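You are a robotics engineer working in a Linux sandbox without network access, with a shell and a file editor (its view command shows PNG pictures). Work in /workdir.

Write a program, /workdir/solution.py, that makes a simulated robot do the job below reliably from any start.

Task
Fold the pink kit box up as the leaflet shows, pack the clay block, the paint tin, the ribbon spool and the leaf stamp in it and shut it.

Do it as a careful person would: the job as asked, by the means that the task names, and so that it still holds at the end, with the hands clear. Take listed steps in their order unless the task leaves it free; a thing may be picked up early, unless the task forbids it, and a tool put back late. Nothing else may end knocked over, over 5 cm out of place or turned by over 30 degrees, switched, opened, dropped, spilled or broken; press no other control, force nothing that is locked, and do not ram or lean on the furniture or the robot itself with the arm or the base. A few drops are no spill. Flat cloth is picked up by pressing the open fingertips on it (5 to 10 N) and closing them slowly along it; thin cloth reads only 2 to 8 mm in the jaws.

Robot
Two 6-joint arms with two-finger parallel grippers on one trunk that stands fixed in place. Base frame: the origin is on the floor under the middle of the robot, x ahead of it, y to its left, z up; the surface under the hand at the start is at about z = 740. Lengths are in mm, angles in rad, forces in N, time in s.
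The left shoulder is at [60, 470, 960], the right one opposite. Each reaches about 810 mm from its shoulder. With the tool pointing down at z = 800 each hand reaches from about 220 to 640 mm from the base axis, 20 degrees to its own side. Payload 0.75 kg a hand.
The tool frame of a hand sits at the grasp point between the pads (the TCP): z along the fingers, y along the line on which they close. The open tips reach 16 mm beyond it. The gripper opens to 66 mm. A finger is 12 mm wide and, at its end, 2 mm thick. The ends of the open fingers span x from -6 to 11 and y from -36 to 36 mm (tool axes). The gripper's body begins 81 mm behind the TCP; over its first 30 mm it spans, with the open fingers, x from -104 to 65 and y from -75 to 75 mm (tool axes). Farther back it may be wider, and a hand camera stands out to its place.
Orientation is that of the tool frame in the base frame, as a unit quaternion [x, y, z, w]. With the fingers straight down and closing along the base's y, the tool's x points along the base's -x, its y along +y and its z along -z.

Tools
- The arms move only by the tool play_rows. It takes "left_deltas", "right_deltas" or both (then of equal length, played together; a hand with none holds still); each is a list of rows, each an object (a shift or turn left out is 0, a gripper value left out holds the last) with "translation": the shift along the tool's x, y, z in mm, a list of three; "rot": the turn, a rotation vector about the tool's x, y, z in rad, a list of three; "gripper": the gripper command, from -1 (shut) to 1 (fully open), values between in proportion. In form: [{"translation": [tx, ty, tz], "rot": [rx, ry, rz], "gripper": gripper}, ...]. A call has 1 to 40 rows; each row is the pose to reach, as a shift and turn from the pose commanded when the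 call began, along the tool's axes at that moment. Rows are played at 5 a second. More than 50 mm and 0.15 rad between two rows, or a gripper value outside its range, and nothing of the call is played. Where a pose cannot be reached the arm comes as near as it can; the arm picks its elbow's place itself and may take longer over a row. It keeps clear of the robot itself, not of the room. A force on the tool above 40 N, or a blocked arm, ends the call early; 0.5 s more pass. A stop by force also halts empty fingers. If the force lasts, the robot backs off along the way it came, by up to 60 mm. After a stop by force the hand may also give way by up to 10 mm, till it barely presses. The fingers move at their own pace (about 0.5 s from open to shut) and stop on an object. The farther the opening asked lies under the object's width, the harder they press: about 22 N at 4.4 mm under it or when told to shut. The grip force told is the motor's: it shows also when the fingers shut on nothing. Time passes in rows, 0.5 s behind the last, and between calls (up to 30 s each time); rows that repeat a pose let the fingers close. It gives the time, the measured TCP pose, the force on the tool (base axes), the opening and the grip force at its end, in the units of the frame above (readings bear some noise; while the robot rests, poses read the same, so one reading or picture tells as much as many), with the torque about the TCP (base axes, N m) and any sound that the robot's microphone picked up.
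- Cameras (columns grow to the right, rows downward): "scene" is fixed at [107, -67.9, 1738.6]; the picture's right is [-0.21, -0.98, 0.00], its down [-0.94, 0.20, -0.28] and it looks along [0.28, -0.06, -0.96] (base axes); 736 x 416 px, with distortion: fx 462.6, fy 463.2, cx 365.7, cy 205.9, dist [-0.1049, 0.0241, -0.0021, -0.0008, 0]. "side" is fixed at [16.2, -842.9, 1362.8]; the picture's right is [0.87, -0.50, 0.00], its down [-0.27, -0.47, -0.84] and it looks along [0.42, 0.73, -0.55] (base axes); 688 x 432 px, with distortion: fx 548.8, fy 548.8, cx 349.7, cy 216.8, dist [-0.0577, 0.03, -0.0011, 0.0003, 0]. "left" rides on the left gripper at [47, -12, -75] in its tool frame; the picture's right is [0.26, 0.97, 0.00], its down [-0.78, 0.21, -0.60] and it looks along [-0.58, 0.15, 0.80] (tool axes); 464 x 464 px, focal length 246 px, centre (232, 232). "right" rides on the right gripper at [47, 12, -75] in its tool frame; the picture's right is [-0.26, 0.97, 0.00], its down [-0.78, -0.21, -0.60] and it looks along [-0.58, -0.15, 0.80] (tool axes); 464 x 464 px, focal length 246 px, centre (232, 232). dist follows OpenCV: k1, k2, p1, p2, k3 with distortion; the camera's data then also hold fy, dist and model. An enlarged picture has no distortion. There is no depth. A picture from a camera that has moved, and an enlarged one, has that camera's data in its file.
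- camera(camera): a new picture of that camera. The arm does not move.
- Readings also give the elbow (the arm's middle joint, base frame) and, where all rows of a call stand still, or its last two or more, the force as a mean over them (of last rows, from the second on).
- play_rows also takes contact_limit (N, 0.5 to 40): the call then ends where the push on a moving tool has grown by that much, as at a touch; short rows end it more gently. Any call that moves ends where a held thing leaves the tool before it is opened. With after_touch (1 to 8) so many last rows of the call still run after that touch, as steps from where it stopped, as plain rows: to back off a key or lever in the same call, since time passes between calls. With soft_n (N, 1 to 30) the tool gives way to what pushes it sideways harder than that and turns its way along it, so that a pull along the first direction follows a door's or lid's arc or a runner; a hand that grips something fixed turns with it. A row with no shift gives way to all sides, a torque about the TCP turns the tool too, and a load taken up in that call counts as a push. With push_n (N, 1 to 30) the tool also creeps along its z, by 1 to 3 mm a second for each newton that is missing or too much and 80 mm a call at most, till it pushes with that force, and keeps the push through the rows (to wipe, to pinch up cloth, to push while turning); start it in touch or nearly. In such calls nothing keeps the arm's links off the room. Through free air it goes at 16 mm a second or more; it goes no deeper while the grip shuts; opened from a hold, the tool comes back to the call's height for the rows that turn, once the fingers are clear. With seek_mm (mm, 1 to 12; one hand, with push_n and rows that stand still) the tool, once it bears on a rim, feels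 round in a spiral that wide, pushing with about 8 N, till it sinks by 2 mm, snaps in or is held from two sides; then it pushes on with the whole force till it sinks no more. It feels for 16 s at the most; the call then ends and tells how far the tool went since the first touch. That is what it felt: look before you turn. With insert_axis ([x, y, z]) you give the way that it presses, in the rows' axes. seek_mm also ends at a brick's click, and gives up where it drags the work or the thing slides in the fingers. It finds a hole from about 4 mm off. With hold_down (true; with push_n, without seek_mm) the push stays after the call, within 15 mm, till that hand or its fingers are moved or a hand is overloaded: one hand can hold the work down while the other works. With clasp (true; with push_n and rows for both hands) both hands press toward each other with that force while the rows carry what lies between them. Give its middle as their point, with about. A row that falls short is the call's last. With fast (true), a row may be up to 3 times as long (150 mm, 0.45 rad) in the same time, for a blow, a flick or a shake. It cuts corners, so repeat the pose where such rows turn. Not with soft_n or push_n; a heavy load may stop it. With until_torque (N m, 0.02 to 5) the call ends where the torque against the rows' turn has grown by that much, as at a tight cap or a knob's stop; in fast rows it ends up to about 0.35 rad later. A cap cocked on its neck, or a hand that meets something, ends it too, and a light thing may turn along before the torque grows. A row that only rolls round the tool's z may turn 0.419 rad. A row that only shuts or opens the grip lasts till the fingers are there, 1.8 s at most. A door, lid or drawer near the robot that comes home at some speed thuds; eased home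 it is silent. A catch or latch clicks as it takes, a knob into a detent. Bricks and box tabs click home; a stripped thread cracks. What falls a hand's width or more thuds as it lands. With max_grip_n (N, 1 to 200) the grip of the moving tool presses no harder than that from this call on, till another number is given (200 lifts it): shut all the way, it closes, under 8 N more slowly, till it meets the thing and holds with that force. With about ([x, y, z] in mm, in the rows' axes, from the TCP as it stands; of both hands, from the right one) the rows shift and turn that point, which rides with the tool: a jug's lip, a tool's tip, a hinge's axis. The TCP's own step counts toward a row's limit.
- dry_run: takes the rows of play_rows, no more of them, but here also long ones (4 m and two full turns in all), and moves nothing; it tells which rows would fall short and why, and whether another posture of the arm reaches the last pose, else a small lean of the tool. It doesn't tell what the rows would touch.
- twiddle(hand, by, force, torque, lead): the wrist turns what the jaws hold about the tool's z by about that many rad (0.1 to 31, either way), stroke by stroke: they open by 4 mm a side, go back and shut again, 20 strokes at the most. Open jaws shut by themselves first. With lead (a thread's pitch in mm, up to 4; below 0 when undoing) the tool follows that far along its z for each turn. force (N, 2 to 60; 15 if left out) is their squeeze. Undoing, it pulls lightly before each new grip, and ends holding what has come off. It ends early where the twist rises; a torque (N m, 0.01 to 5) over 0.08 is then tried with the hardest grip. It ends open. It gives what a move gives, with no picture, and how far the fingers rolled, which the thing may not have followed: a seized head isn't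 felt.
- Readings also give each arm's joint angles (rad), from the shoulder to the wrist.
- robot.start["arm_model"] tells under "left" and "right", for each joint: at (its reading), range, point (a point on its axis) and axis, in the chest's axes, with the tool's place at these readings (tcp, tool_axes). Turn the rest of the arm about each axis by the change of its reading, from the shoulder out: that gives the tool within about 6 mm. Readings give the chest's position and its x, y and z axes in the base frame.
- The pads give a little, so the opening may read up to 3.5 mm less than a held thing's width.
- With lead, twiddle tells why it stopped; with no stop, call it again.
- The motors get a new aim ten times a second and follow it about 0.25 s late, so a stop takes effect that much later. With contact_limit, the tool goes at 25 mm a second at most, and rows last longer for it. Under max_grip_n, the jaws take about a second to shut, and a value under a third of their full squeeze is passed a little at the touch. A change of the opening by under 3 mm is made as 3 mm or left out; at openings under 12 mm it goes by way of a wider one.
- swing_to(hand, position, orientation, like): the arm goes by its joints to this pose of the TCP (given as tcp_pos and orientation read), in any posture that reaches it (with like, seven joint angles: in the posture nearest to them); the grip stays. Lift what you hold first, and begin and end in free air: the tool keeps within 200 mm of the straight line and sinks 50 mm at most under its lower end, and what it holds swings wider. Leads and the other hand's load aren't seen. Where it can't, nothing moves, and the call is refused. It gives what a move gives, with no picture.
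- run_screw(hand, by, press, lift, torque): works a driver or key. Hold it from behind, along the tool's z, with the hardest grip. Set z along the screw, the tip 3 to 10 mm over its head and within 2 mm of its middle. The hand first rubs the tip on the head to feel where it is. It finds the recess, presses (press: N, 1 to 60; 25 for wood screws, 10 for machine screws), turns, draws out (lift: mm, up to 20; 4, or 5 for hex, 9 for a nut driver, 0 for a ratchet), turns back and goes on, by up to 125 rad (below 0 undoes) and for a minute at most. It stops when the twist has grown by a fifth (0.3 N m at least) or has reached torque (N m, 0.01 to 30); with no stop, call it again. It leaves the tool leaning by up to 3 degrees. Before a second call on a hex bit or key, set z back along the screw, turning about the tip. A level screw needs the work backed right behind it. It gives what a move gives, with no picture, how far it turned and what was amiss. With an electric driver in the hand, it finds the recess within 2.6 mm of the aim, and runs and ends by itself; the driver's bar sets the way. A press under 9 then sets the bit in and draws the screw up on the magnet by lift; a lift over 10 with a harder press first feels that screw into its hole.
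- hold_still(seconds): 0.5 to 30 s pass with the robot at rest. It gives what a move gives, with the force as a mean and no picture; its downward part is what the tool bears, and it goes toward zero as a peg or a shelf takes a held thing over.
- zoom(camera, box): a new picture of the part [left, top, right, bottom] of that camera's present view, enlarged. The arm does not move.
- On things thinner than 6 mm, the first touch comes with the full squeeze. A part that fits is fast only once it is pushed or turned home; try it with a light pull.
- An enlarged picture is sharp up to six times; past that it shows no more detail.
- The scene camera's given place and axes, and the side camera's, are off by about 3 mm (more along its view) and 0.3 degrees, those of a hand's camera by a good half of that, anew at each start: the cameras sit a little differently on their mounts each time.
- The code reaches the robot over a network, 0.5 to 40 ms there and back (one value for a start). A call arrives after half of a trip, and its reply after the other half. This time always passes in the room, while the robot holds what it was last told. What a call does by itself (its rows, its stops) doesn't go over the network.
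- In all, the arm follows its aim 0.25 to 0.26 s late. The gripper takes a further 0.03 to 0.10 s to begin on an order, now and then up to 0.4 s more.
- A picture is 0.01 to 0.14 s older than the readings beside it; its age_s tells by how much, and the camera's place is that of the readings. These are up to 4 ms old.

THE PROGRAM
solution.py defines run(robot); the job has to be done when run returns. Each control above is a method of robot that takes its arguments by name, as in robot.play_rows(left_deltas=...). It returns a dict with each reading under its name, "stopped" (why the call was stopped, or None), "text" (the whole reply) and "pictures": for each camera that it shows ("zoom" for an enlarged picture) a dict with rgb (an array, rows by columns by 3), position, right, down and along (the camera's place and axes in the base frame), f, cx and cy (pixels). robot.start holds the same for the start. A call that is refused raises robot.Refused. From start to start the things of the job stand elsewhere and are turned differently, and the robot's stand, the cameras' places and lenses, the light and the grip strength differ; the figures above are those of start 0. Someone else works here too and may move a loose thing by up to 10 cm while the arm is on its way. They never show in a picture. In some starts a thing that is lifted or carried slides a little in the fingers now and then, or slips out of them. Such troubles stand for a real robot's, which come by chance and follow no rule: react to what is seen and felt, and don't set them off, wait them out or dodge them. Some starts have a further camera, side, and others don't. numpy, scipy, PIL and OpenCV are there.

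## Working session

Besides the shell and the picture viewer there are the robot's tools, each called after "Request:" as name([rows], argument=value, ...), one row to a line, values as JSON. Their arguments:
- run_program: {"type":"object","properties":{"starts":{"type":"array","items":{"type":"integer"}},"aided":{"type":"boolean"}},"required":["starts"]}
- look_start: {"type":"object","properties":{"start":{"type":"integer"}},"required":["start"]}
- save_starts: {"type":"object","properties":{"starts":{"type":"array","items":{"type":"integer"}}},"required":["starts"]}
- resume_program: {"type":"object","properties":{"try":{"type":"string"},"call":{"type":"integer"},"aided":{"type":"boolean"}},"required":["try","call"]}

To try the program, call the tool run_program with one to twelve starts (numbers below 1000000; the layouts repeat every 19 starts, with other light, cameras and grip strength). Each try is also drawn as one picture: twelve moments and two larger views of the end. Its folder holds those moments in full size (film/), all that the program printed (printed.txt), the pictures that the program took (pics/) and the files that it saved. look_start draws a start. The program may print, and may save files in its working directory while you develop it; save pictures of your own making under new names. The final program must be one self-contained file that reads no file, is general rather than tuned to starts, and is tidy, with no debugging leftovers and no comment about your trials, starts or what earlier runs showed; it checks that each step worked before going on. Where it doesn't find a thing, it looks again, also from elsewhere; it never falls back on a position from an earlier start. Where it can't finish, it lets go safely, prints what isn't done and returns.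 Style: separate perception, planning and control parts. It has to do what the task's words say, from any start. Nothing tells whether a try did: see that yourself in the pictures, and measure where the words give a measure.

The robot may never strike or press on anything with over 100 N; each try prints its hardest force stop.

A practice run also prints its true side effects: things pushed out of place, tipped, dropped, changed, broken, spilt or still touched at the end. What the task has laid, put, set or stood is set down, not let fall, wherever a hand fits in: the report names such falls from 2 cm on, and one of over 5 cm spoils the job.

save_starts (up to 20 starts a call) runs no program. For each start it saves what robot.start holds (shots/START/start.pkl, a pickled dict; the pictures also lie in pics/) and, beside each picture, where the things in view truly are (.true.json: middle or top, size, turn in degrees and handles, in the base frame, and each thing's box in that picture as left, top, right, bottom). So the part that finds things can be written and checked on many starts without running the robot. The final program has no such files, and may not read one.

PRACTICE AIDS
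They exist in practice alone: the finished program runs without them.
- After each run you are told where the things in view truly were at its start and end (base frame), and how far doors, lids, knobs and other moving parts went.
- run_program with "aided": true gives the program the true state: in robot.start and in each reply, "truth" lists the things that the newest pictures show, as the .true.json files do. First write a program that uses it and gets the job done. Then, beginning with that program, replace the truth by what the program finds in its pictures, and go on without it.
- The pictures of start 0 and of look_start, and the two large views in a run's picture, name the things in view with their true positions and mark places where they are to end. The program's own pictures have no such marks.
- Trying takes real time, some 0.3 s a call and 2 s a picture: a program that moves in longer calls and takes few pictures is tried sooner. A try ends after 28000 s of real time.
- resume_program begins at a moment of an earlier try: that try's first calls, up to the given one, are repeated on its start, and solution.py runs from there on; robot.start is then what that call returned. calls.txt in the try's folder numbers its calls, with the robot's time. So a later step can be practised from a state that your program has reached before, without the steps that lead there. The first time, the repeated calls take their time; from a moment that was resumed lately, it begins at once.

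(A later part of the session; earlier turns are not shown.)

```bash
cd /workdir && ls && cat solution.py && wc -l src/*
```

```text
__pycache__
ctl.py
exp.py
kin.py
lib0.py
pics
runs
sheet.py
shots
solution.py
src
start0
tmp
import glob,pickle,copy
exec(''.join(open(f).read() for f in sorted(glob.glob('/workdir/src/[1-4]*.py'))))
np.set_printoptions(precision=1,suppress=True,linewidth=200)
def run(robot):
    rig=Rig(robot); t=[t for t in robot.start['truth'] if t['name']=='pink kit box'][0]; box=Box(*t['centre'][:2],t['yaw']-90)
    for h in HANDS: rig.regain_track(h)
    rng=np.random.default_rng(1); data=[]
    park={'left':(np.array([330,230,920.]),tool_axes(np.array([0,1.,0]))),'right':(np.array([260,-400,1010.]),tool_axes(np.array([0,1.,0])))}
    print(park['left'][1])
    def goto(h,q): a=rig.arms[h]; rig.play({h:a.sweep(a.aim.q,q,OPEN)})
    for h in HANDS:
        o=OTHER[h]; goto(o,rig.arms[o].joints(park[o][0],park[o][1]@np.diag([1,1,1]) if park[o][1][0,0]<0 else park[o][1]@np.diag([-1,-1,1])))
        qs=[]
        while len(qs)<14:
            tip=np.array([rng.uniform(300,560),rng.uniform(-200,120),740+rng.uniform(60,110)])
            if tip[0]-tip[1]>640: continue
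            R=tool_axes(heading(rng.uniform(0,360)),rng.uniform(-25,25),rng.uniform(-25,25))
            q=inverse(h,tip-R@TIP,R)
            if not comfortable(q) or q[4]<0.35: continue
            c,r=balls(h,q,OPEN)
            if np.any((c[:,0]-r<200)&(c[:,2]-r<870)) or np.any((c[:,0]-c[:,1]+r*1.4>720+0.7*(c[:,2]-r-740))&(c[:,2]-r<1020)) or np.any(c[:,0]+c[:,1]+r*1.4>840): continue
            cam=tip+R@[44,0,-91]; look=R@[-0.58,0,0.8]; P=np.vstack([RIMS[n][0] for n in('front ear+','front ear-','inner','side+','side-')])@box.R.T+box.origin
            d=P-cam; 
            if np.mean(d@look/np.linalg.norm(d,axis=1)>0.75)<0.55: continue
            qs.append(q)
        qs.sort(key=lambda q:q[5])
        for q in qs:
            a=rig.arms[h]; p=forward(h,q); hi=inverse(h,p.tcp+UP*50,p.R)
            if hi is None: continue
            try:
                rig.play({h:a.sweep(a.aim.q,hi,OPEN)+a.sweep(hi,q,OPEN)})
            except Trouble as e: print(e); rig.regain_track(h); continue
            pic=robot.camera(camera=h)['pictures'][h]; data.append(dict(h=h,q=a.q,aim=q,tcp=a.tcp,R=a.R,pic=pic,lead=a.lead))
            v=View(pic)
            def place(x):
                w=copy.copy(v); w.shift(a.tcp,x); return box,w
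            f=fit_outline(v,place,np.diag([6,6,6,.06,.06,.06])**2); print(h[0],q,f.values[:3],np.degrees(a.R.T@f.values[3:]),f.matched,round(f.share,2),a.tcp-p.tcp)
            rig.play({h:a.sweep(q,hi,OPEN)})
    pickle.dump((data,t),open('data.pkl','wb'))
  211 src/1_geometry.py
  179 src/2_vision.py
    3 src/3_errors.py
  170 src/4_control.py
  563 total
```

```bash
cd /workdir && cat src/1_geometry.py src/2_vision.py
```

```text
"""Fold the pink kit box, pack the four things in it and shut it.

Parts: geometry (arms, hands, box), perception, control, planning, the job.
Lengths are in mm and forces in N; hinge angles and leans are in degrees.
"""
import itertools
from collections import namedtuple

import cv2
import numpy as np
from scipy import ndimage
from scipy.spatial import cKDTree
from scipy.spatial.transform import Rotation

# ======================================================================== geometry

UP = np.array([0.0, 0.0, 1.0])
NO_FORCE = np.zeros(3)
TABLE_Z = 740.0
HANDS = ("left", "right")
OTHER = {"left": "right", "right": "left"}


class Trouble(Exception):
    """A step did not work."""


def unit(v):
    v = np.asarray(v, float)
    return v / np.linalg.norm(v)


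def spin(rotvec):
    return cv2.Rodrigues(np.asarray(rotvec, float))[0]


def turn(axis, degrees):
    return spin(np.asarray(axis, float) * np.radians(degrees))


def rotvec(R):
    return Rotation.from_matrix(R).as_rotvec()


def heading(degrees):
    return np.array([np.cos(np.radians(degrees)), np.sin(np.radians(degrees)), 0.0])


def steps(first, last, most):
    """Evenly spaced values after `first` up to `last`, at most `most` apart."""
    return np.linspace(first, last, max(1, int(np.ceil(abs(last - first) / most))) + 1)[1:]


# ---- arms: shoulder swivel, shoulder, elbow and a three-axis wrist

SHOULDER = {"left": np.array([60.0, 470.0, 960.0]), "right": np.array([60.0, -470.0, 960.0])}
MIRROR = {"left": -1.0, "right": 1.0}
UPPER_ARM = np.array([59.55, 0.0, 300.0])
FOREARM, WRIST_TO_TCP = 300.0, 200.0
TOOL_IN_FLANGE = np.array([[0.0, 0.0, 1.0], [0.0, 1.0, 0.0], [-1.0, 0.0, 0.0]])
JOINT_LOW = np.array([-3.0, -1.75, 0.45, -2.6, 0.2, -2.95])
JOINT_HIGH = np.array([3.0, 1.17, 3.0, 2.6, 2.1, 2.95])
TIP = np.array([3.0, 0.0, 16.0])  # midway between the fingertips, in tool axes
OPEN = 66.0

Posture = namedtuple("Posture", "tcp R jacobian elbow wrist")


def forward(hand, q):
    m, shoulder = MIRROR[hand], SHOULDER[hand]
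    R1 = spin([0, 0, m * q[0]])
    R2 = R1 @ spin([0, q[1], 0])
    R3 = R2 @ spin([0, q[2] - np.pi / 2, 0])
    R4 = R3 @ spin([m * q[3], 0, 0])
    R5 = R4 @ spin([0, q[4], 0])
    R = R5 @ spin([m * q[5], 0, 0]) @ TOOL_IN_FLANGE
    elbow = shoulder + R2 @ UPPER_ARM
    wrist = elbow + FOREARM * R3[:, 0]
    tcp = wrist + WRIST_TO_TCP * R[:, 2]
    axes = np.array([m * UP, R1[:, 1], R1[:, 1], m * R3[:, 0], R4[:, 1], m * R5[:, 0]])
    arms = tcp - np.array([shoulder, shoulder, elbow, wrist, wrist, wrist])
    return Posture(tcp, R, np.vstack([np.cross(axes, arms).T, axes.T]), elbow, wrist)


def inverse(hand, tcp, R):
    """The elbow-up joint angles for a pose of the tool, or None beyond reach."""
    m, upper = MIRROR[hand], np.linalg.norm(UPPER_ARM)
    bend = np.arctan2(UPPER_ARM[0], UPPER_ARM[2])
    d = tcp - WRIST_TO_TCP * R[:, 2] - SHOULDER[hand]
    span, swivel = np.linalg.norm(d), np.arctan2(d[1], d[0])
    if not 50 < span < upper + FOREARM:
        return None
    q2 = (np.arctan2(np.hypot(d[0], d[1]), d[2]) - bend
          - np.arccos((upper ** 2 + span ** 2 - FOREARM ** 2) / (2 * upper * span)))
    q3 = np.pi + bend - np.arccos((upper ** 2 + FOREARM ** 2 - span ** 2) / (2 * upper * FOREARM))
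    M = (spin([0, 0, swivel]) @ spin([0, q2 + q3 - np.pi / 2, 0])).T @ R @ TOOL_IN_FLANGE.T
    return np.array([m * swivel, q2, q3, m * np.arctan2(M[1, 0], -M[2, 0]),
                     np.arccos(np.clip(M[0, 0], -1, 1)), m * np.arctan2(M[0, 1], M[0, 2])])


def comfortable(q):
    return q is not None and bool(np.all(q > JOINT_LOW) and np.all(q < JOINT_HIGH))


def tool_axes(closing, pitch=0.0, lean=0.0, flip=1):
    """A hand whose fingers close along the level direction `closing`.

    Pitch makes the fingers point that way, lean tips them about the closing line,
    and flip chooses the side of the hand camera.
    """
    side = np.cross(closing, UP)
    y = turn(side, pitch) @ closing
    z = turn(y, lean) @ turn(side, pitch) @ -UP
    return np.column_stack([np.cross(flip * y, z), flip * y, z])


# ---- the hand and forearm as spheres (x, y, z, radius), for keeping clear of things

FINGER_BALLS = np.array([[3, 1.5, 12, 4], [3, 4, 0, 7], [2, 8, -18, 12], [13, 14, -42, 14],
                         [-13, 14, -42, 14], [14, 14, -62, 14], [-14, 14, -62, 14]], float)
BODY_BALLS = np.array([[0, -54, -90, 25], [0, -20, -92, 28], [0, 20, -92, 28], [0, 54, -90, 25],
                       [47, 0, -84, 22], [-45, 0, -112, 24], [-82, 0, -115, 30],
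                       [0, 0, -125, 40], [0, 0, -165, 38], [0, 0, -200, 42]], float)


def balls(hand, q, gap):
    """Centres and radii of the spheres; the fingers' come first."""
    posture = forward(hand, q)
    finger = FINGER_BALLS + [0, gap / 2, 0, 0]
    local = np.vstack([finger, finger * [1, -1, 1, 1], BODY_BALLS])
    forearm = np.linspace(posture.wrist, posture.elbow, 7)[1:]
    return (np.vstack([posture.tcp + local[:, :3] @ posture.R.T, forearm]),
            np.r_[local[:, 3], np.full(len(forearm), 38.0)])


# ---- the box. In its own axes u runs to the front wall and v to the left of that.

CARD = 2.8
Panel = namedtuple("Panel", "parent hinge outward outline")


def box_panels():
    def across(half):
        return half + [(u, -v) for u, v in half[::-1]]

    def panel(parent, hinge, outward, outline):
        return Panel(parent, np.array([*hinge, CARD / 2]), np.array([*outward, 0.0]), np.array(outline, float))

    panels = {
        "base": panel(None, (0, 0), (1, 0), across([(91.5, 86.5), (-91.5, 86.5)])),
        "front": panel("base", (91.5, 0), (1, 0), across([(140, 88), (98, 88), (91.5, 86.5)])),
        "top": panel("front", (140, 0), (1, 0), across([(147, 84.5), (140, 84.5)])),
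        "inner": panel("top", (147, 0), (1, 0), across([(193, 29.5), (196, 31.5), (196, 62), (193, 64),
                                                        (193, 81), (147, 84)])),
        "back": panel("base", (-91.5, 0), (-1, 0), across([(-91.5, 86.5), (-140, 86.5)])),
        "lid": panel("back", (-140, 0), (-1, 0), across([(-140, 83), (-312.5, 83)])),
        "flap": panel("lid", (-312.5, 0), (-1, 0), across([(-312.5, 80), (-352.5, 68)])),
    }
    pairs = [
        ("side", "base", (0, 86.5), (0, 1), [(-88.5, 86.5), (88.5, 86.5), (88.5, 134.5), (-88.5, 134.5)]),
        ("front ear", "side", (88.5, 110), (1, 0),
         [(88.5, 90), (148.5, 90), (148.5, 123), (128, 133), (88.5, 133)]),
        ("back ear", "side", (-88.5, 110), (-1, 0),
         [(-88.5, 90), (-88.5, 133), (-123.5, 133), (-143.5, 123), (-143.5, 90)]),
        ("wing", "lid", (-226, 82.5), (0, 1), [(-146, 82.5), (-147, 91), (-152, 99), (-162, 108), (-176, 117),
                                               (-190, 123.5), (-290, 124), (-306, 82.5)]),
    ]
    for (name, parent, hinge, outward, outline), (mark, sign) in itertools.product(pairs, (("+", 1), ("-", -1))):
        panels[name + mark] = panel(parent + mark if parent == "side" else parent, np.multiply(hinge, (1, sign)),
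                                    np.multiply(outward, (1, sign)), np.multiply(outline, (1, sign)))
    return panels


PANELS = box_panels()


class Box:
    """Where the box lies and how far each crease is bent."""

    def __init__(self, x, y, yaw, angles=None):
        self.x, self.y, self.yaw = x, y, yaw
        self.angles = {name: 0.0 for name in PANELS} | (angles or {})
        self.R = turn(UP, yaw)
        self.origin = np.array([x, y, TABLE_Z])
        self.u, self.v = self.R[:, 0], self.R[:, 1]

    def bent(self, angles):
        return Box(self.x, self.y, self.yaw, self.angles | angles)

    def moved(self, x, y, yaw):
        return Box(x, y, yaw, self.angles)

    def at(self, u, v, z=0.0):
        return self.origin + self.R @ [u, v, z]

    def local(self, points):
        return (points - self.origin) @ self.R

    def frames(self):
        """For each panel (R, t), which take a point of the flat blank to the room."""
        frames = {}
        for name, panel in PANELS.items():
            R, t = frames.get(panel.parent, (self.R, self.origin))
            bend = turn([panel.outward[1], -panel.outward[0], 0], self.angles[name])
            frames[name] = (R @ bend, t + R @ (panel.hinge - bend @ panel.hinge))
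        return frames

    def outlines(self):
        return {name: np.c_[PANELS[name].outline, np.full(len(PANELS[name].outline), CARD / 2)] @ R.T + t
                for name, (R, t) in self.frames().items()}


# ====================================================================== perception


class View:
    """A picture with its camera, and the pixels sorted into pink card and green table."""

    def __init__(self, picture):
        self.rgb = picture["rgb"]
        self.origin = np.array(picture["position"], float)
        self.axes = np.column_stack([picture["right"], picture["down"], picture["along"]])
        self.focal = np.array([picture["f"], picture.get("fy") or picture["f"]])
        self.centre = np.array([picture["cx"], picture["cy"]])
        self.dist = np.zeros(5) if picture.get("dist") is None else np.array(picture["dist"], float)
        self.smooth = cv2.GaussianBlur(self.rgb.astype(np.float32), (0, 0), 0.9)
        red, green, blue = np.moveaxis(np.log(self.smooth + 3), 2, 0)
        magenta, bright = red + blue - 2 * green, self.smooth.max(2)
        self.pink = (magenta > 0.17) & (red - green > 0.2) & (bright > 50)
        self.green = (magenta < -0.14) & (red - green < 0.06) & (blue - green < -0.05) & (bright > 30)

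    def shift(self, pivot, error):
        """Move the camera by a hand's error: a shift, and a turn about the pivot."""
        R = spin(error[3:])
        self.origin, self.axes = pivot + error[:3] + R @ (self.origin - pivot), R @ self.axes

    def project(self, points):
        d = (np.asarray(points) - self.origin) @ self.axes
        xy = d[..., :2] / np.maximum(d[..., 2:], 1.0)
        if self.dist.any():
            k1, k2, p1, p2, k3 = self.dist
            x, y = xy[..., 0], xy[..., 1]
            r2 = np.minimum(x * x + y * y, 1.2)
            g = 1 + r2 * (k1 + r2 * (k2 + r2 * k3))
            xy = np.stack([x * g + 2 * p1 * x * y + p2 * (r2 + 2 * x * x),
                           y * g + p1 * (r2 + 2 * y * y) + 2 * p2 * x * y], -1)
        return self.centre + self.focal * xy

    def depth(self, points):
        return (np.asarray(points) - self.origin) @ self.axes[:, 2]

    def hit(self, pixels, z):
        """Where the rays through these pixels meet the level z."""
        xy = (np.asarray(pixels, float).reshape(-1, 2) - self.centre) / self.focal
        if self.dist.any():
            xy = cv2.undistortPoints(xy[:, None], np.eye(3), self.dist)[:, 0]
        rays = np.c_[xy, np.ones(len(xy))] @ self.axes.T
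        return self.origin + rays * ((z - self.origin[2]) / np.minimum(rays[:, 2:], -1e-3))

    def sample(self, layer, points, outside=0):
        """The values of an image layer at points of the room."""
        pixel = np.floor(self.project(points)).astype(int)
        size = np.array(layer.shape[1::-1])
        seen = np.all((pixel >= 0) & (pixel < size), -1) & (self.depth(points) > 10)
        pixel = np.clip(pixel, 0, size - 1)
        values = layer[pixel[..., 1], pixel[..., 0]]
        values[~seen] = outside
        return values

    def card_edges(self):
        """Pixels where pink card ends over the table, and the normals there."""
        red = self.smooth[..., 0] - self.smooth[..., 1]
        kernel = np.ones((7, 7), np.uint8)
        level = red - (cv2.dilate(red, kernel) + cv2.erode(red, kernel)) / 2
        near = ((ndimage.distance_transform_edt(~self.pink) < 2.5)
                & (ndimage.distance_transform_edt(~self.green) < 5))
        points = []
        for step in ((0, 1), (1, 0)):
            here = level[:level.shape[0] - step[0], :level.shape[1] - step[1]]
            there = level[step[0]:, step[1]:]
            crossing = (here * there < 0) & (np.abs(here - there) > 3) & near[step[0]:, step[1]:]
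            part = here[crossing] / (here[crossing] - there[crossing])
            points.append(np.argwhere(crossing) + part[:, None] * step)
        points = np.vstack(points)
        index = tuple(np.round(points).astype(int).T)
        slope = np.stack([cv2.Sobel(red, -1, 1, 0, ksize=5)[index], cv2.Sobel(red, -1, 0, 1, ksize=5)[index]], 1)
        return points[:, ::-1] + 0.5, -slope / (np.linalg.norm(slope, axis=1, keepdims=True) + 1e-6)


# ---- the box in a picture

def rim_samples(outline, spacing=2.0):
    """Points along a panel's outline, with the directions out of the panel."""
    following = np.roll(outline, -1, 0)
    sense = np.sign(np.sum(outline[:, 0] * following[:, 1] - outline[:, 1] * following[:, 0]))
    points, normals = [], []
    for a, b in zip(outline, following):
        count = max(1, int(np.linalg.norm(b - a) / spacing))
        points += [a + (b - a) * (i + 0.5) / count for i in range(count)]
        normals += [sense * unit([b[1] - a[1], a[0] - b[0]])] * count
    return np.c_[points, np.zeros(len(points))], np.c_[normals, np.zeros(len(points))]


RIMS = {name: rim_samples(panel.outline) for name, panel in PANELS.items()}
SLOTS = [np.array([(83, 29.5 * s), (87.5, 29.5 * s), (87.5, 66 * s), (83, 66 * s)]) for s in (1, -1)]


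def shown_faces(view, box):
    """For each panel: its frame, and the height in the card of the face that the camera sees."""
    return {name: (R, t, CARD if (view.origin - t) @ R[:, 2] > CARD / 2 else 0.0)
            for name, (R, t) in box.frames().items()}


def silhouette(view, box):
    mask = np.zeros(view.pink.shape, np.uint8)
    for name, (R, t, face) in shown_faces(view, box).items():
        points = (RIMS[name][0] + face * UP) @ R.T + t
        points = points[view.depth(points) > 15]
        if len(points) > 2:
            pixels = np.clip(view.project(points), -5000, 5000)
            cv2.fillPoly(mask, [np.round((pixels - 0.5) * 16).astype(np.int32)], 1, shift=4)
    return mask


def contour(view, box):
    """The rim points that make up the box's outline: {panel: (points, tangents)} on the flat blank."""
    mask, found = silhouette(view, box), {}
    size = np.array(mask.shape[::-1])
    for name, (R, t, face) in shown_faces(view, box).items():
        flat, normals = RIMS[name][0] + face * UP, RIMS[name][1]
        tangents = np.cross(UP, normals) * (1 if face else -1)
        points = flat @ R.T + t
        pixels, outward = edge_in_picture(view, points, tangents @ R.T)
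        probe = np.floor(pixels + 2.5 * outward).astype(int)
        keep = np.all((probe > -40) & (probe < size + 40), 1) & (view.depth(points) > 30)
        probe = np.clip(probe, 0, size - 1)
        keep &= mask[probe[:, 1], probe[:, 0]] == 0
        if keep.any():
            found[name] = (flat[keep], tangents[keep])
    return found


def edge_in_picture(view, points, tangents):
    pixels = view.project(points)
    along = view.project(points + 0.5 * tangents) - pixels
    along /= np.linalg.norm(along, axis=1, keepdims=True) + 1e-9
    return pixels, along[:, ::-1] * [-1, 1]


Fit = namedtuple("Fit", "values information matched share")


def fit_outline(view, place, prior, scales=(14, 9, 5, 3, 2, 1.2, 0.9, 0.9)):
    """Bring the box's outline onto the card's edges in the picture.

    place(values) gives the box and the camera's view for a vector of unknowns, which start
    at zero with the covariance `prior`. Gives the values, the information that the picture
    holds on them, the number of matched edge pixels and their share of all.
    """
    edges, edge_normals = view.card_edges()
    values, sigma = np.zeros(len(prior)), np.sqrt(np.diag(prior))
    stiffness = np.linalg.inv(prior)

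    def rim(values, outline):
        box, seen = place(values)
        frames = box.frames()
        return edge_in_picture(seen, np.vstack([p @ frames[n][0].T + frames[n][1] for n, (p, _) in outline.items()]),
                               np.vstack([d @ frames[n][0].T for n, (_, d) in outline.items()]))

    for scale in scales:
        box, seen = place(values)
        outline = contour(seen, box)
        if not outline or len(edges) < 20:
            return Fit(values * 0, stiffness * 0, 0, 0.0)
        pixels, normals = rim(values, outline)
        slopes = np.stack([np.sum((rim(values + step, outline)[0] - pixels) * normals, 1) / step.sum()
                           for step in np.diag(sigma * 0.02)], 1)
        tree = cKDTree(np.c_[pixels, normals * (2 * scale + 3)])
        distance, nearest = tree.query(np.c_[edges, edge_normals * (2 * scale + 3)])
        offset, A = np.sum((edges - pixels[nearest]) * normals[nearest], 1), slopes[nearest]
        close, change = distance < 4 * scale + 4, np.zeros(len(values))
        for _ in range(4):
            misfit = offset - A @ change
            weight = close / (1 + (misfit / scale) ** 2) ** 2 / 12
            information = A.T @ (A * weight[:, None])
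            change = np.linalg.solve(information + stiffness, A.T @ (weight * offset) - stiffness @ values)
        values = values + change
    matched = int(np.sum(close & (np.abs(misfit) < 1.3)))
    return Fit(values, information, matched, matched / len(edges))
```

```bash
cd /workdir && cat src/3_errors.py src/4_control.py; cat tmp/fake.py; cat sheet.py
```

```text
class ReadingErrors:
    def __init__(s,h): pass
    def at(s,q): return np.zeros(6)

# ========================================================================= control

STIFFNESS = np.array([190, 350, 280, 65, 120, 50.0])  # of the joints, N m / rad
ROW_SHIFT, ROW_TURN = 42.0, 0.13                     # the most that one row moves

# A place for the fingertips, with the force that they are to exert there and the
# row length on the way to it; a Row is the same in joint angles.
Way = namedtuple("Way", "tip R gap push step", defaults=(NO_FORCE, ROW_SHIFT))
Row = namedtuple("Row", "q gap push")


def friction_band(q):
    """How far each joint's command must lead it, when moving back and when moving forth."""
    reach = UPPER_ARM[0] * np.cos(q[1]) + UPPER_ARM[2] * np.sin(q[1]) + FOREARM * np.sin(q[1] + q[2])
    return (np.array([-4, -9 - 0.077 * reach, -16, -5, -6.5, -6]) / 1000,
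            np.array([3, -4, 3.5, 5, 6.5, 6]) / 1000)


class Arm:
    """One arm: its readings, their errors, and the commands that make up for soft joints."""

    def __init__(self, hand, reply):
        self.hand = hand
        self.errors = ReadingErrors(hand)
        self.read(reply)
        self.aim = Row(self.q, OPEN, NO_FORCE)
        self.lose_track()

    def read(self, reply):
        self.q = np.delete(reply[self.hand + "_joint angles"], 2)
        self.tcp = np.array(reply[self.hand + "_tcp_pos"])
        self.R = Rotation.from_quat(reply[self.hand + "_orientation"]).as_matrix()
        self.gap = reply[self.hand + "_finger_gap"]

    def lose_track(self):
        """The command is no longer known; take it that the arm rests where it reads."""
        self.loaded, self.lead = self.q, sum(friction_band(self.q)) / 2
        self.aim = Row(self.q, self.aim.gap, NO_FORCE)
        self.tracked = False

    def corrected(self, q, tcp, R):
        error = self.errors.at(q)
        R = spin(error[3:]) @ R
        return tcp + error[:3] + R @ TIP, R

    @property
    def tip(self):
        """Where the fingertips truly are."""
        return self.corrected(self.q, self.tcp, self.R)[0]

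    @property
    def goal(self):
        """Where the fingertips were last sent."""
        return Way(*self.corrected(self.aim.q, *forward(self.hand, self.aim.q)[:2]), self.aim.gap, self.aim.push)

    def joints(self, tip, R):
        """The joint readings at which the hand truly has this pose."""
        q = inverse(self.hand, tip - R @ TIP, R)
        for _ in range(2):
            if q is not None:
                error = self.errors.at(q)
                q = inverse(self.hand, tip - R @ TIP - error[:3], spin(-error[3:]) @ R)
        if q is None:
            raise Trouble(f"the {self.hand} hand cannot reach {np.round(tip)}")
        return q

    def line(self, ways, start=None):
        """Rows that lead the fingertips along straight lines through the ways."""
        rows, last = [], start or self.goal
        for way in ways:
            twist = rotvec(last.R.T @ way.R)
            count = int(max(1, np.ceil(np.linalg.norm(way.tip - last.tip) / way.step),
                            np.ceil(np.linalg.norm(twist) / ROW_TURN), np.ceil(abs(way.gap - last.gap) / 22),
                            np.ceil(np.linalg.norm(way.push - last.push) / 5)))
            for part in np.arange(1, count + 1) / count:
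                q = self.joints(last.tip + part * (way.tip - last.tip), last.R @ spin(part * twist))
                rows.append(Row(q, last.gap + part * (way.gap - last.gap), last.push + part * (way.push - last.push)))
            last = way
        return rows

    def sweep(self, start, end, gap):
        """Rows that turn all joints evenly from one posture to another."""
        poses = [forward(self.hand, q) for q in np.linspace(start, end, 9)]
        pace = max(max(np.linalg.norm(b.tcp - a.tcp) / ROW_SHIFT, np.linalg.norm(rotvec(a.R.T @ b.R)) / ROW_TURN)
                   for a, b in zip(poses, poses[1:]))
        return [Row(q, gap, NO_FORCE) for q in np.linspace(start, end, int(8 * pace) + 2)[1:]]

    def commands(self, rows):
        """Joint commands, with the gap as a seventh value, led by what friction and the push will cost."""
        commands = [np.r_[self.loaded + self.lead, self.aim.gap]]
        for row in rows:
            posture = forward(self.hand, row.q)
            wrench = np.r_[row.push, np.cross(posture.R @ TIP, row.push)]
            loaded = row.q + posture.jacobian.T @ wrench / 1000 / STIFFNESS
            low, high = friction_band(row.q)
            moving = np.clip((loaded - self.loaded) / 0.002, -1, 1)
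            self.lead = np.clip(self.lead + np.abs(moving) * (np.where(moving > 0, high, low) - self.lead), low, high)
            self.aim, self.loaded = row, loaded
            commands.append(np.r_[loaded + self.lead, row.gap])
        return np.array(commands)

    def strides(self, commands):
        """The step between each two commands, as a share of the longest row allowed."""
        poses = [forward(self.hand, command) for command in commands]
        return [max(np.linalg.norm(b.tcp - a.tcp) / 48, np.linalg.norm(rotvec(a.R.T @ b.R)) / 0.144)
                for a, b in zip(poses, poses[1:])]

    def deltas(self, commands):
        """All commands after the first, as rows for play_rows."""
        origin, *poses = (forward(self.hand, command) for command in commands)
        return [{"translation": (origin.R.T @ (pose.tcp - origin.tcp)).tolist(),
                 "rot": rotvec(origin.R.T @ pose.R).tolist(),
                 "gripper": float(np.clip(2 * command[6] / OPEN - 1, -1, 1))}
                for pose, command in zip(poses, commands[1:])]


class Rig:
    """Both arms and the cameras."""

    def __init__(self, robot):
        self.robot = robot
        self.arms = {hand: Arm(hand, robot.start) for hand in HANDS}

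    def take(self, reply):
        for arm in self.arms.values():
            arm.read(reply)
        return reply

    def play(self, paths, **options):
        """Play rows for one hand or both."""
        count = max(map(len, paths.values()))
        commands = {hand: self.arms[hand].commands(rows + rows[-1:] * (count - len(rows)))
                    for hand, rows in paths.items()}
        splits = np.ceil(np.max([self.arms[hand].strides(commands[hand]) for hand in paths], 0) + 1e-6)
        moments = np.concatenate([[0]] + [steps(i, i + 1, 1 / split + 1e-9) for i, split in enumerate(splits)])
        for first in range(0, len(moments) - 1, 40):
            deltas = {hand + "_deltas": self.arms[hand].deltas(np.column_stack(
                [np.interp(moments[first:first + 41], range(count + 1), column) for column in commands[hand].T]))
                for hand in paths}
            try:
                reply = self.take(self.robot.play_rows(**deltas, **options))
                fault = reply["stopped"] or ("out of reach" in reply["text"] and "a pose was out of reach")
            except self.robot.Refused as refusal:
                fault = str(refusal)
            if fault:
                for hand in paths:
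                    self.arms[hand].lose_track()
                raise Trouble(f"a move ended early: {fault}")

    def move(self, ways, **options):
        """Lead the fingertips of one hand or both along straight lines."""
        self.play({hand: self.arms[hand].line(path) for hand, path in ways.items()}, **options)

    def regain_track(self, hand):
        """Give the arm an absolute command, from which later rows can be reckoned. Needs free air."""
        arm = self.arms[hand]
        low, high = friction_band(arm.q)
        q = arm.q + (low + high) / 2
        pose = forward(hand, q)
        self.take(self.robot.swing_to(hand=hand, position=pose.tcp.tolist(),
                                      orientation=Rotation.from_matrix(pose.R).as_quat().tolist(),
                                      like=np.insert(q, 2, 0.0).tolist()))
        arm.lead = np.clip(q - arm.q, low, high)
        arm.loaded = q - arm.lead
        arm.aim, arm.tracked = Row(arm.loaded, arm.aim.gap, NO_FORCE), True

    def view(self, camera):
        return View(self.robot.camera(camera=camera)["pictures"][camera])

"""kinematic stand-in for the robot: catches coding slips before a real try"""
import sys,pickle,json,glob,runpy,numpy as np
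from scipy.spatial.transform import Rotation as Rot
G={}; exec(open('/workdir/src/1_geometry.py').read(),G)
class Fake:
    class Refused(Exception): pass
    def __init__(s,i):
        s.start=pickle.load(open(f'/workdir/shots/{i}/start.pkl','rb')); T={}
        for f in glob.glob(f'/workdir/shots/{i}/pics/*.true.json'):
            for t in json.load(open(f))['things']: T[t['name']]=t
        s.start['truth']=list(T.values()); s.t=0; s.calls=0
        s.cmd={h:(np.array(s.start[h+'_tcp_pos']),Rot.from_quat(s.start[h+'_orientation']).as_matrix()) for h in('left','right')}; s.gap={'left':66,'right':66}
    def reply(s):
        r=dict(stopped=None,text='',time=s.t,truth=s.start['truth']); s.calls+=1
        for h,(P,R) in s.cmd.items():
            q=G['inverse'](h,P,R); q=q-np.array([0,-.025,-.006,0,0,0]); p=G['forward'](h,q)
            r.update({h+'_tcp_pos':p.tcp,h+'_orientation':Rot.from_matrix(p.R).as_quat(),h+'_joint angles':np.insert(q,2,0),h+'_finger_gap':s.gap[h],h+'_wrist_force':[0,0,0]})
        return r
    def play_rows(s,**k):
        for h in('left','right'):
            rows=k.get(h+'_deltas')
            if not rows: continue
            assert len(rows)<=40; P0,R0=prev=s.cmd[h]; n=len(rows)
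            for r in rows:
                P=P0+R0@r['translation']; R=R0@Rot.from_rotvec(r['rot']).as_matrix()
                assert np.linalg.norm(P-prev[0])<50 and Rot.from_matrix(prev[1].T@R).magnitude()<.15,'step'
                prev=(P,R); s.gap[h]=(r['gripper']+1)*33
            s.cmd[h]=prev
        s.t+=n*.2+.5; return s.reply()
    def swing_to(s,hand,position,orientation,like): s.cmd[hand]=(np.array(position),Rot.from_quat(orientation).as_matrix()); s.t+=1; return s.reply()
    def hold_still(s,seconds): return s.reply()
    def camera(s,camera): return dict(pictures={camera:s.start['pictures'][camera]},truth=s.start['truth'])
    def zoom(s,camera,box): return dict(pictures={'zoom':s.start['pictures'][camera]},truth=s.start['truth'])
if __name__=='__main__':
    import os; os.chdir('/tmp'); f=Fake(int(sys.argv[1])); runpy.run_path('/workdir/solution.py')['run'](f); print('time',f.t,'calls',f.calls)
import sys,glob,os
from PIL import Image, ImageDraw
run=sorted(glob.glob('runs/*'+(sys.argv[1] if sys.argv[1]!='-' else '')+'*'))[-1] if not os.path.isdir(sys.argv[1]) else sys.argv[1]
fs=[f for f in sorted(glob.glob(run+'/pics/*.png')) if not os.path.basename(f).startswith('000')]
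sel=eval('fs'+sys.argv[2]) if len(sys.argv)>2 else fs
H=int(sys.argv[3]) if len(sys.argv)>3 else 380
ims=[]
for f in sel:
    im=Image.open(f).convert('RGB'); im=im.resize((im.width*H//im.height,H)); ImageDraw.Draw(im).text((3,3),os.path.basename(f)[:-4],fill='yellow'); ims.append(im)
rows=[[]]
for im in ims:
    if sum(i.width for i in rows[-1])+im.width>1560: rows.append([])
    rows[-1].append(im)
W=Image.new('RGB',(max(sum(i.width for i in r) for r in rows),H*len(rows)))
for k,r in enumerate(rows):
    x=0
    for im in r: W.paste(im,(x,k*H)); x+=im.width
W.save('tmp/a.png'); print(run,len(fs))
```

View /workdir/start0/pics/000_scene.png

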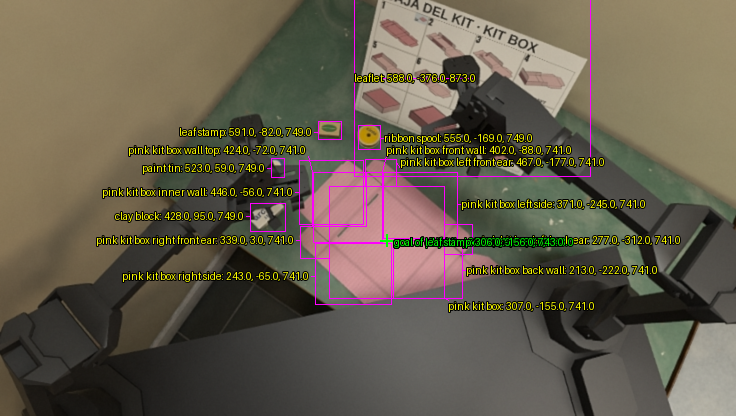

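```bash
cd /workdir && cat runs/020_start7/printed.txt | head -50; ls runs/020_start7 shots | head -60
```

```text
[[-1.  0.  0.]
 [ 0.  1.  0.]
 [ 0.  0. -1.]]
l [ 0.7  0.4  2.   0.8  0.5 -2.3] [ 2.  -0.9  2. ] [-2.4  1.6 -3.1] 707 0.99 [1.9 1.3 1.1]
l [ 0.9  0.6  1.4 -0.1  0.9 -1.4] [-4.9 -8.8  1.9] [-2.3 -1.2 -2.8] 659 0.98 [-1.4  0.9 -0.3]
l [ 0.9  0.7  1.3  0.   0.9 -1.4] [-3.5 -8.2  2.4] [-2.3 -1.3 -2.9] 1067 0.97 [-2.3 -1.3  0.5]
l [ 0.9  0.7  1.4  0.2  1.  -1.3] [-2.4 -8.   1.8] [-2.4 -1.5 -2.8] 891 0.96 [-0.2 -0.2 -0.8]
l [ 0.7  0.8  1.   0.1  1.4 -1.2] [-2.  -7.3 -1. ] [-2.1 -2.  -2.4] 583 0.97 [ 0.5  1.  -1.8]
l [ 0.9  0.7  1.4  0.   0.8 -1.2] [-2.4 -6.9  3.8] [-2.2 -1.5 -2.9] 984 0.97 [-1.8  0.8 -1.3]
l [ 1.2  0.7  1.2 -0.5  1.1 -0.8] [-8.1 -9.7 -1.3] [-0.8 -2.4 -2.7] 1103 0.97 [-0.2 -0.7 -1.8]
l [ 0.6  1.   0.7  0.3  1.5 -0.8] [-0.  -4.8 -0.5] [-1.  -2.7 -2.1] 479 0.97 [ 1.2  2.  -2.3]
l [ 0.9  1.1  0.6  0.3  1.4 -0.7] [-2.4 -7.5  0. ] [-1.1 -2.8 -2.4] 504 0.76 [-1.3 -0.3 -0.1]
l [ 0.9  1.1  0.6  0.2  1.8 -0.4] [-4.5 -8.1 -2.9] [ 0.  -2.9 -2.3] 795 0.94 [-0.2  0.8 -0.9]
l [ 1.1  0.8  1.2 -0.4  1.2  0.2] [-6.5 -8.  -1.1] [ 1.8 -2.  -2.6] 794 0.92 [-2.6 -0.1 -0.6]
l [0.8 0.7 1.2 0.4 1.4 0.6] [-0.6 -5.  -0.7] [ 3.  -1.  -2.6] 556 0.87 [ 1.9 -0.4 -0.1]
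l [0.9 0.9 0.8 0.3 1.4 0.9] [-2.9 -5.9 -0.7] [ 2.9 -1.2 -2.6] 684 0.82 [-2.8  1.  -2. ]
l [1.  1.  0.7 0.4 1.2 1.8] [-4.3 -4.8  1.5] [ 3.   1.2 -2.5] 765 0.8 [-2.5  0.3 -3.3]
r [ 1.2  1.1  0.5 -0.4  1.3 -2.9] [3.1 6.2 9.7] [-4.1  1.8 -2.8] 562 1.0 [-0.4  1.6 -0.9]
r [ 1.   0.7  1.3 -0.6  0.8 -2.6] [ 4.8 11.2  6.8] [-3.1  2.  -5. ] 667 0.98 [1.8 0.9 2.1]
r [ 0.9  1.   0.8 -0.2  1.1 -2.5] [ 1.8  1.8 -1.5] [-2.9  2.4 -4. ] 492 0.96 [ 1.4 -1.3 -5. ]
r [ 0.7  0.5  1.6 -0.1  0.8 -2.3] [ 1.9  3.9 -2.3] [-3.   1.8 -5.8] 688 0.91 [ 0.1 -2.9  1.8]
r [ 0.7  0.5  1.7  0.2  0.7 -2.3] [-0.5  3.4 -4.2] [-3.2  1.9 -5.9] 759 0.92 [ 0.4 -0.6 -1.1]
r [ 0.8  0.7  1.3 -0.1  1.6 -1.6] [ 5.7 -1.   1.1] [-1.   5.9 -1.6] 607 0.99 [ 0.8 -0.3 -1. ]
r [ 0.6  0.7  1.2  0.1  1.3 -1.5] [ 2.2  0.3 -3.2] [-0.7  5.3 -3.5] 733 0.97 [-0.2  0.6 -1.5]
r [ 0.7  0.8  1.1  0.1  1.4 -1.4] [ 2.3 -0.4 -3.2] [-0.4  5.6 -2.9] 796 0.98 [-1.1  0.9 -3. ]
r [ 0.7  0.5  1.6  0.2  1.2 -0.1] [ 1.4 -1.9 -3.7] [ 5.1  2.1 -3.4] 425 0.99 [-0.8  1.3  0.3]
r [0.7 0.5 1.6 0.1 1.3 0.2] [ 3.7 -1.8 -0.4] [ 5.5  0.6 -3.1] 370 0.99 [-1.2  0.1  0.1]
r [ 1.1  0.3  1.9 -0.4  0.7  0.2] [ 4.2  5.2 -0.8] [ 3.5  0.1 -5.7] 555 0.99 [-0.5  2.2  1.4]
r [ 1.   0.3  2.  -0.2  0.7  0.5] [ 3.1  3.1 -0.9] [ 3.1 -0.6 -5.8] 547 0.99 [ 0.3 -1.7  1.1]
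r [ 1.1  1.   0.7 -0.1  1.7  1.3] [ 3.6 -1.3  0.5] [ 2.1 -4.6 -1.9] 659 0.9 [-1.9 -0.4 -3.1]
r [1.  1.  0.8 0.2 1.6 2.8] [ 3.6 -4.8 -0.6] [-3.7 -1.9 -2.4] 398 0.84 [-0.6 -0.8  0.1]
runs/020_start7:
calls.txt
data.pkl
film
film.png
pics
printed.txt
solution.py

shots:
0
1
10
11
12
13
14
15
16
17
18
2
3
4
5
6
7
8
9
```

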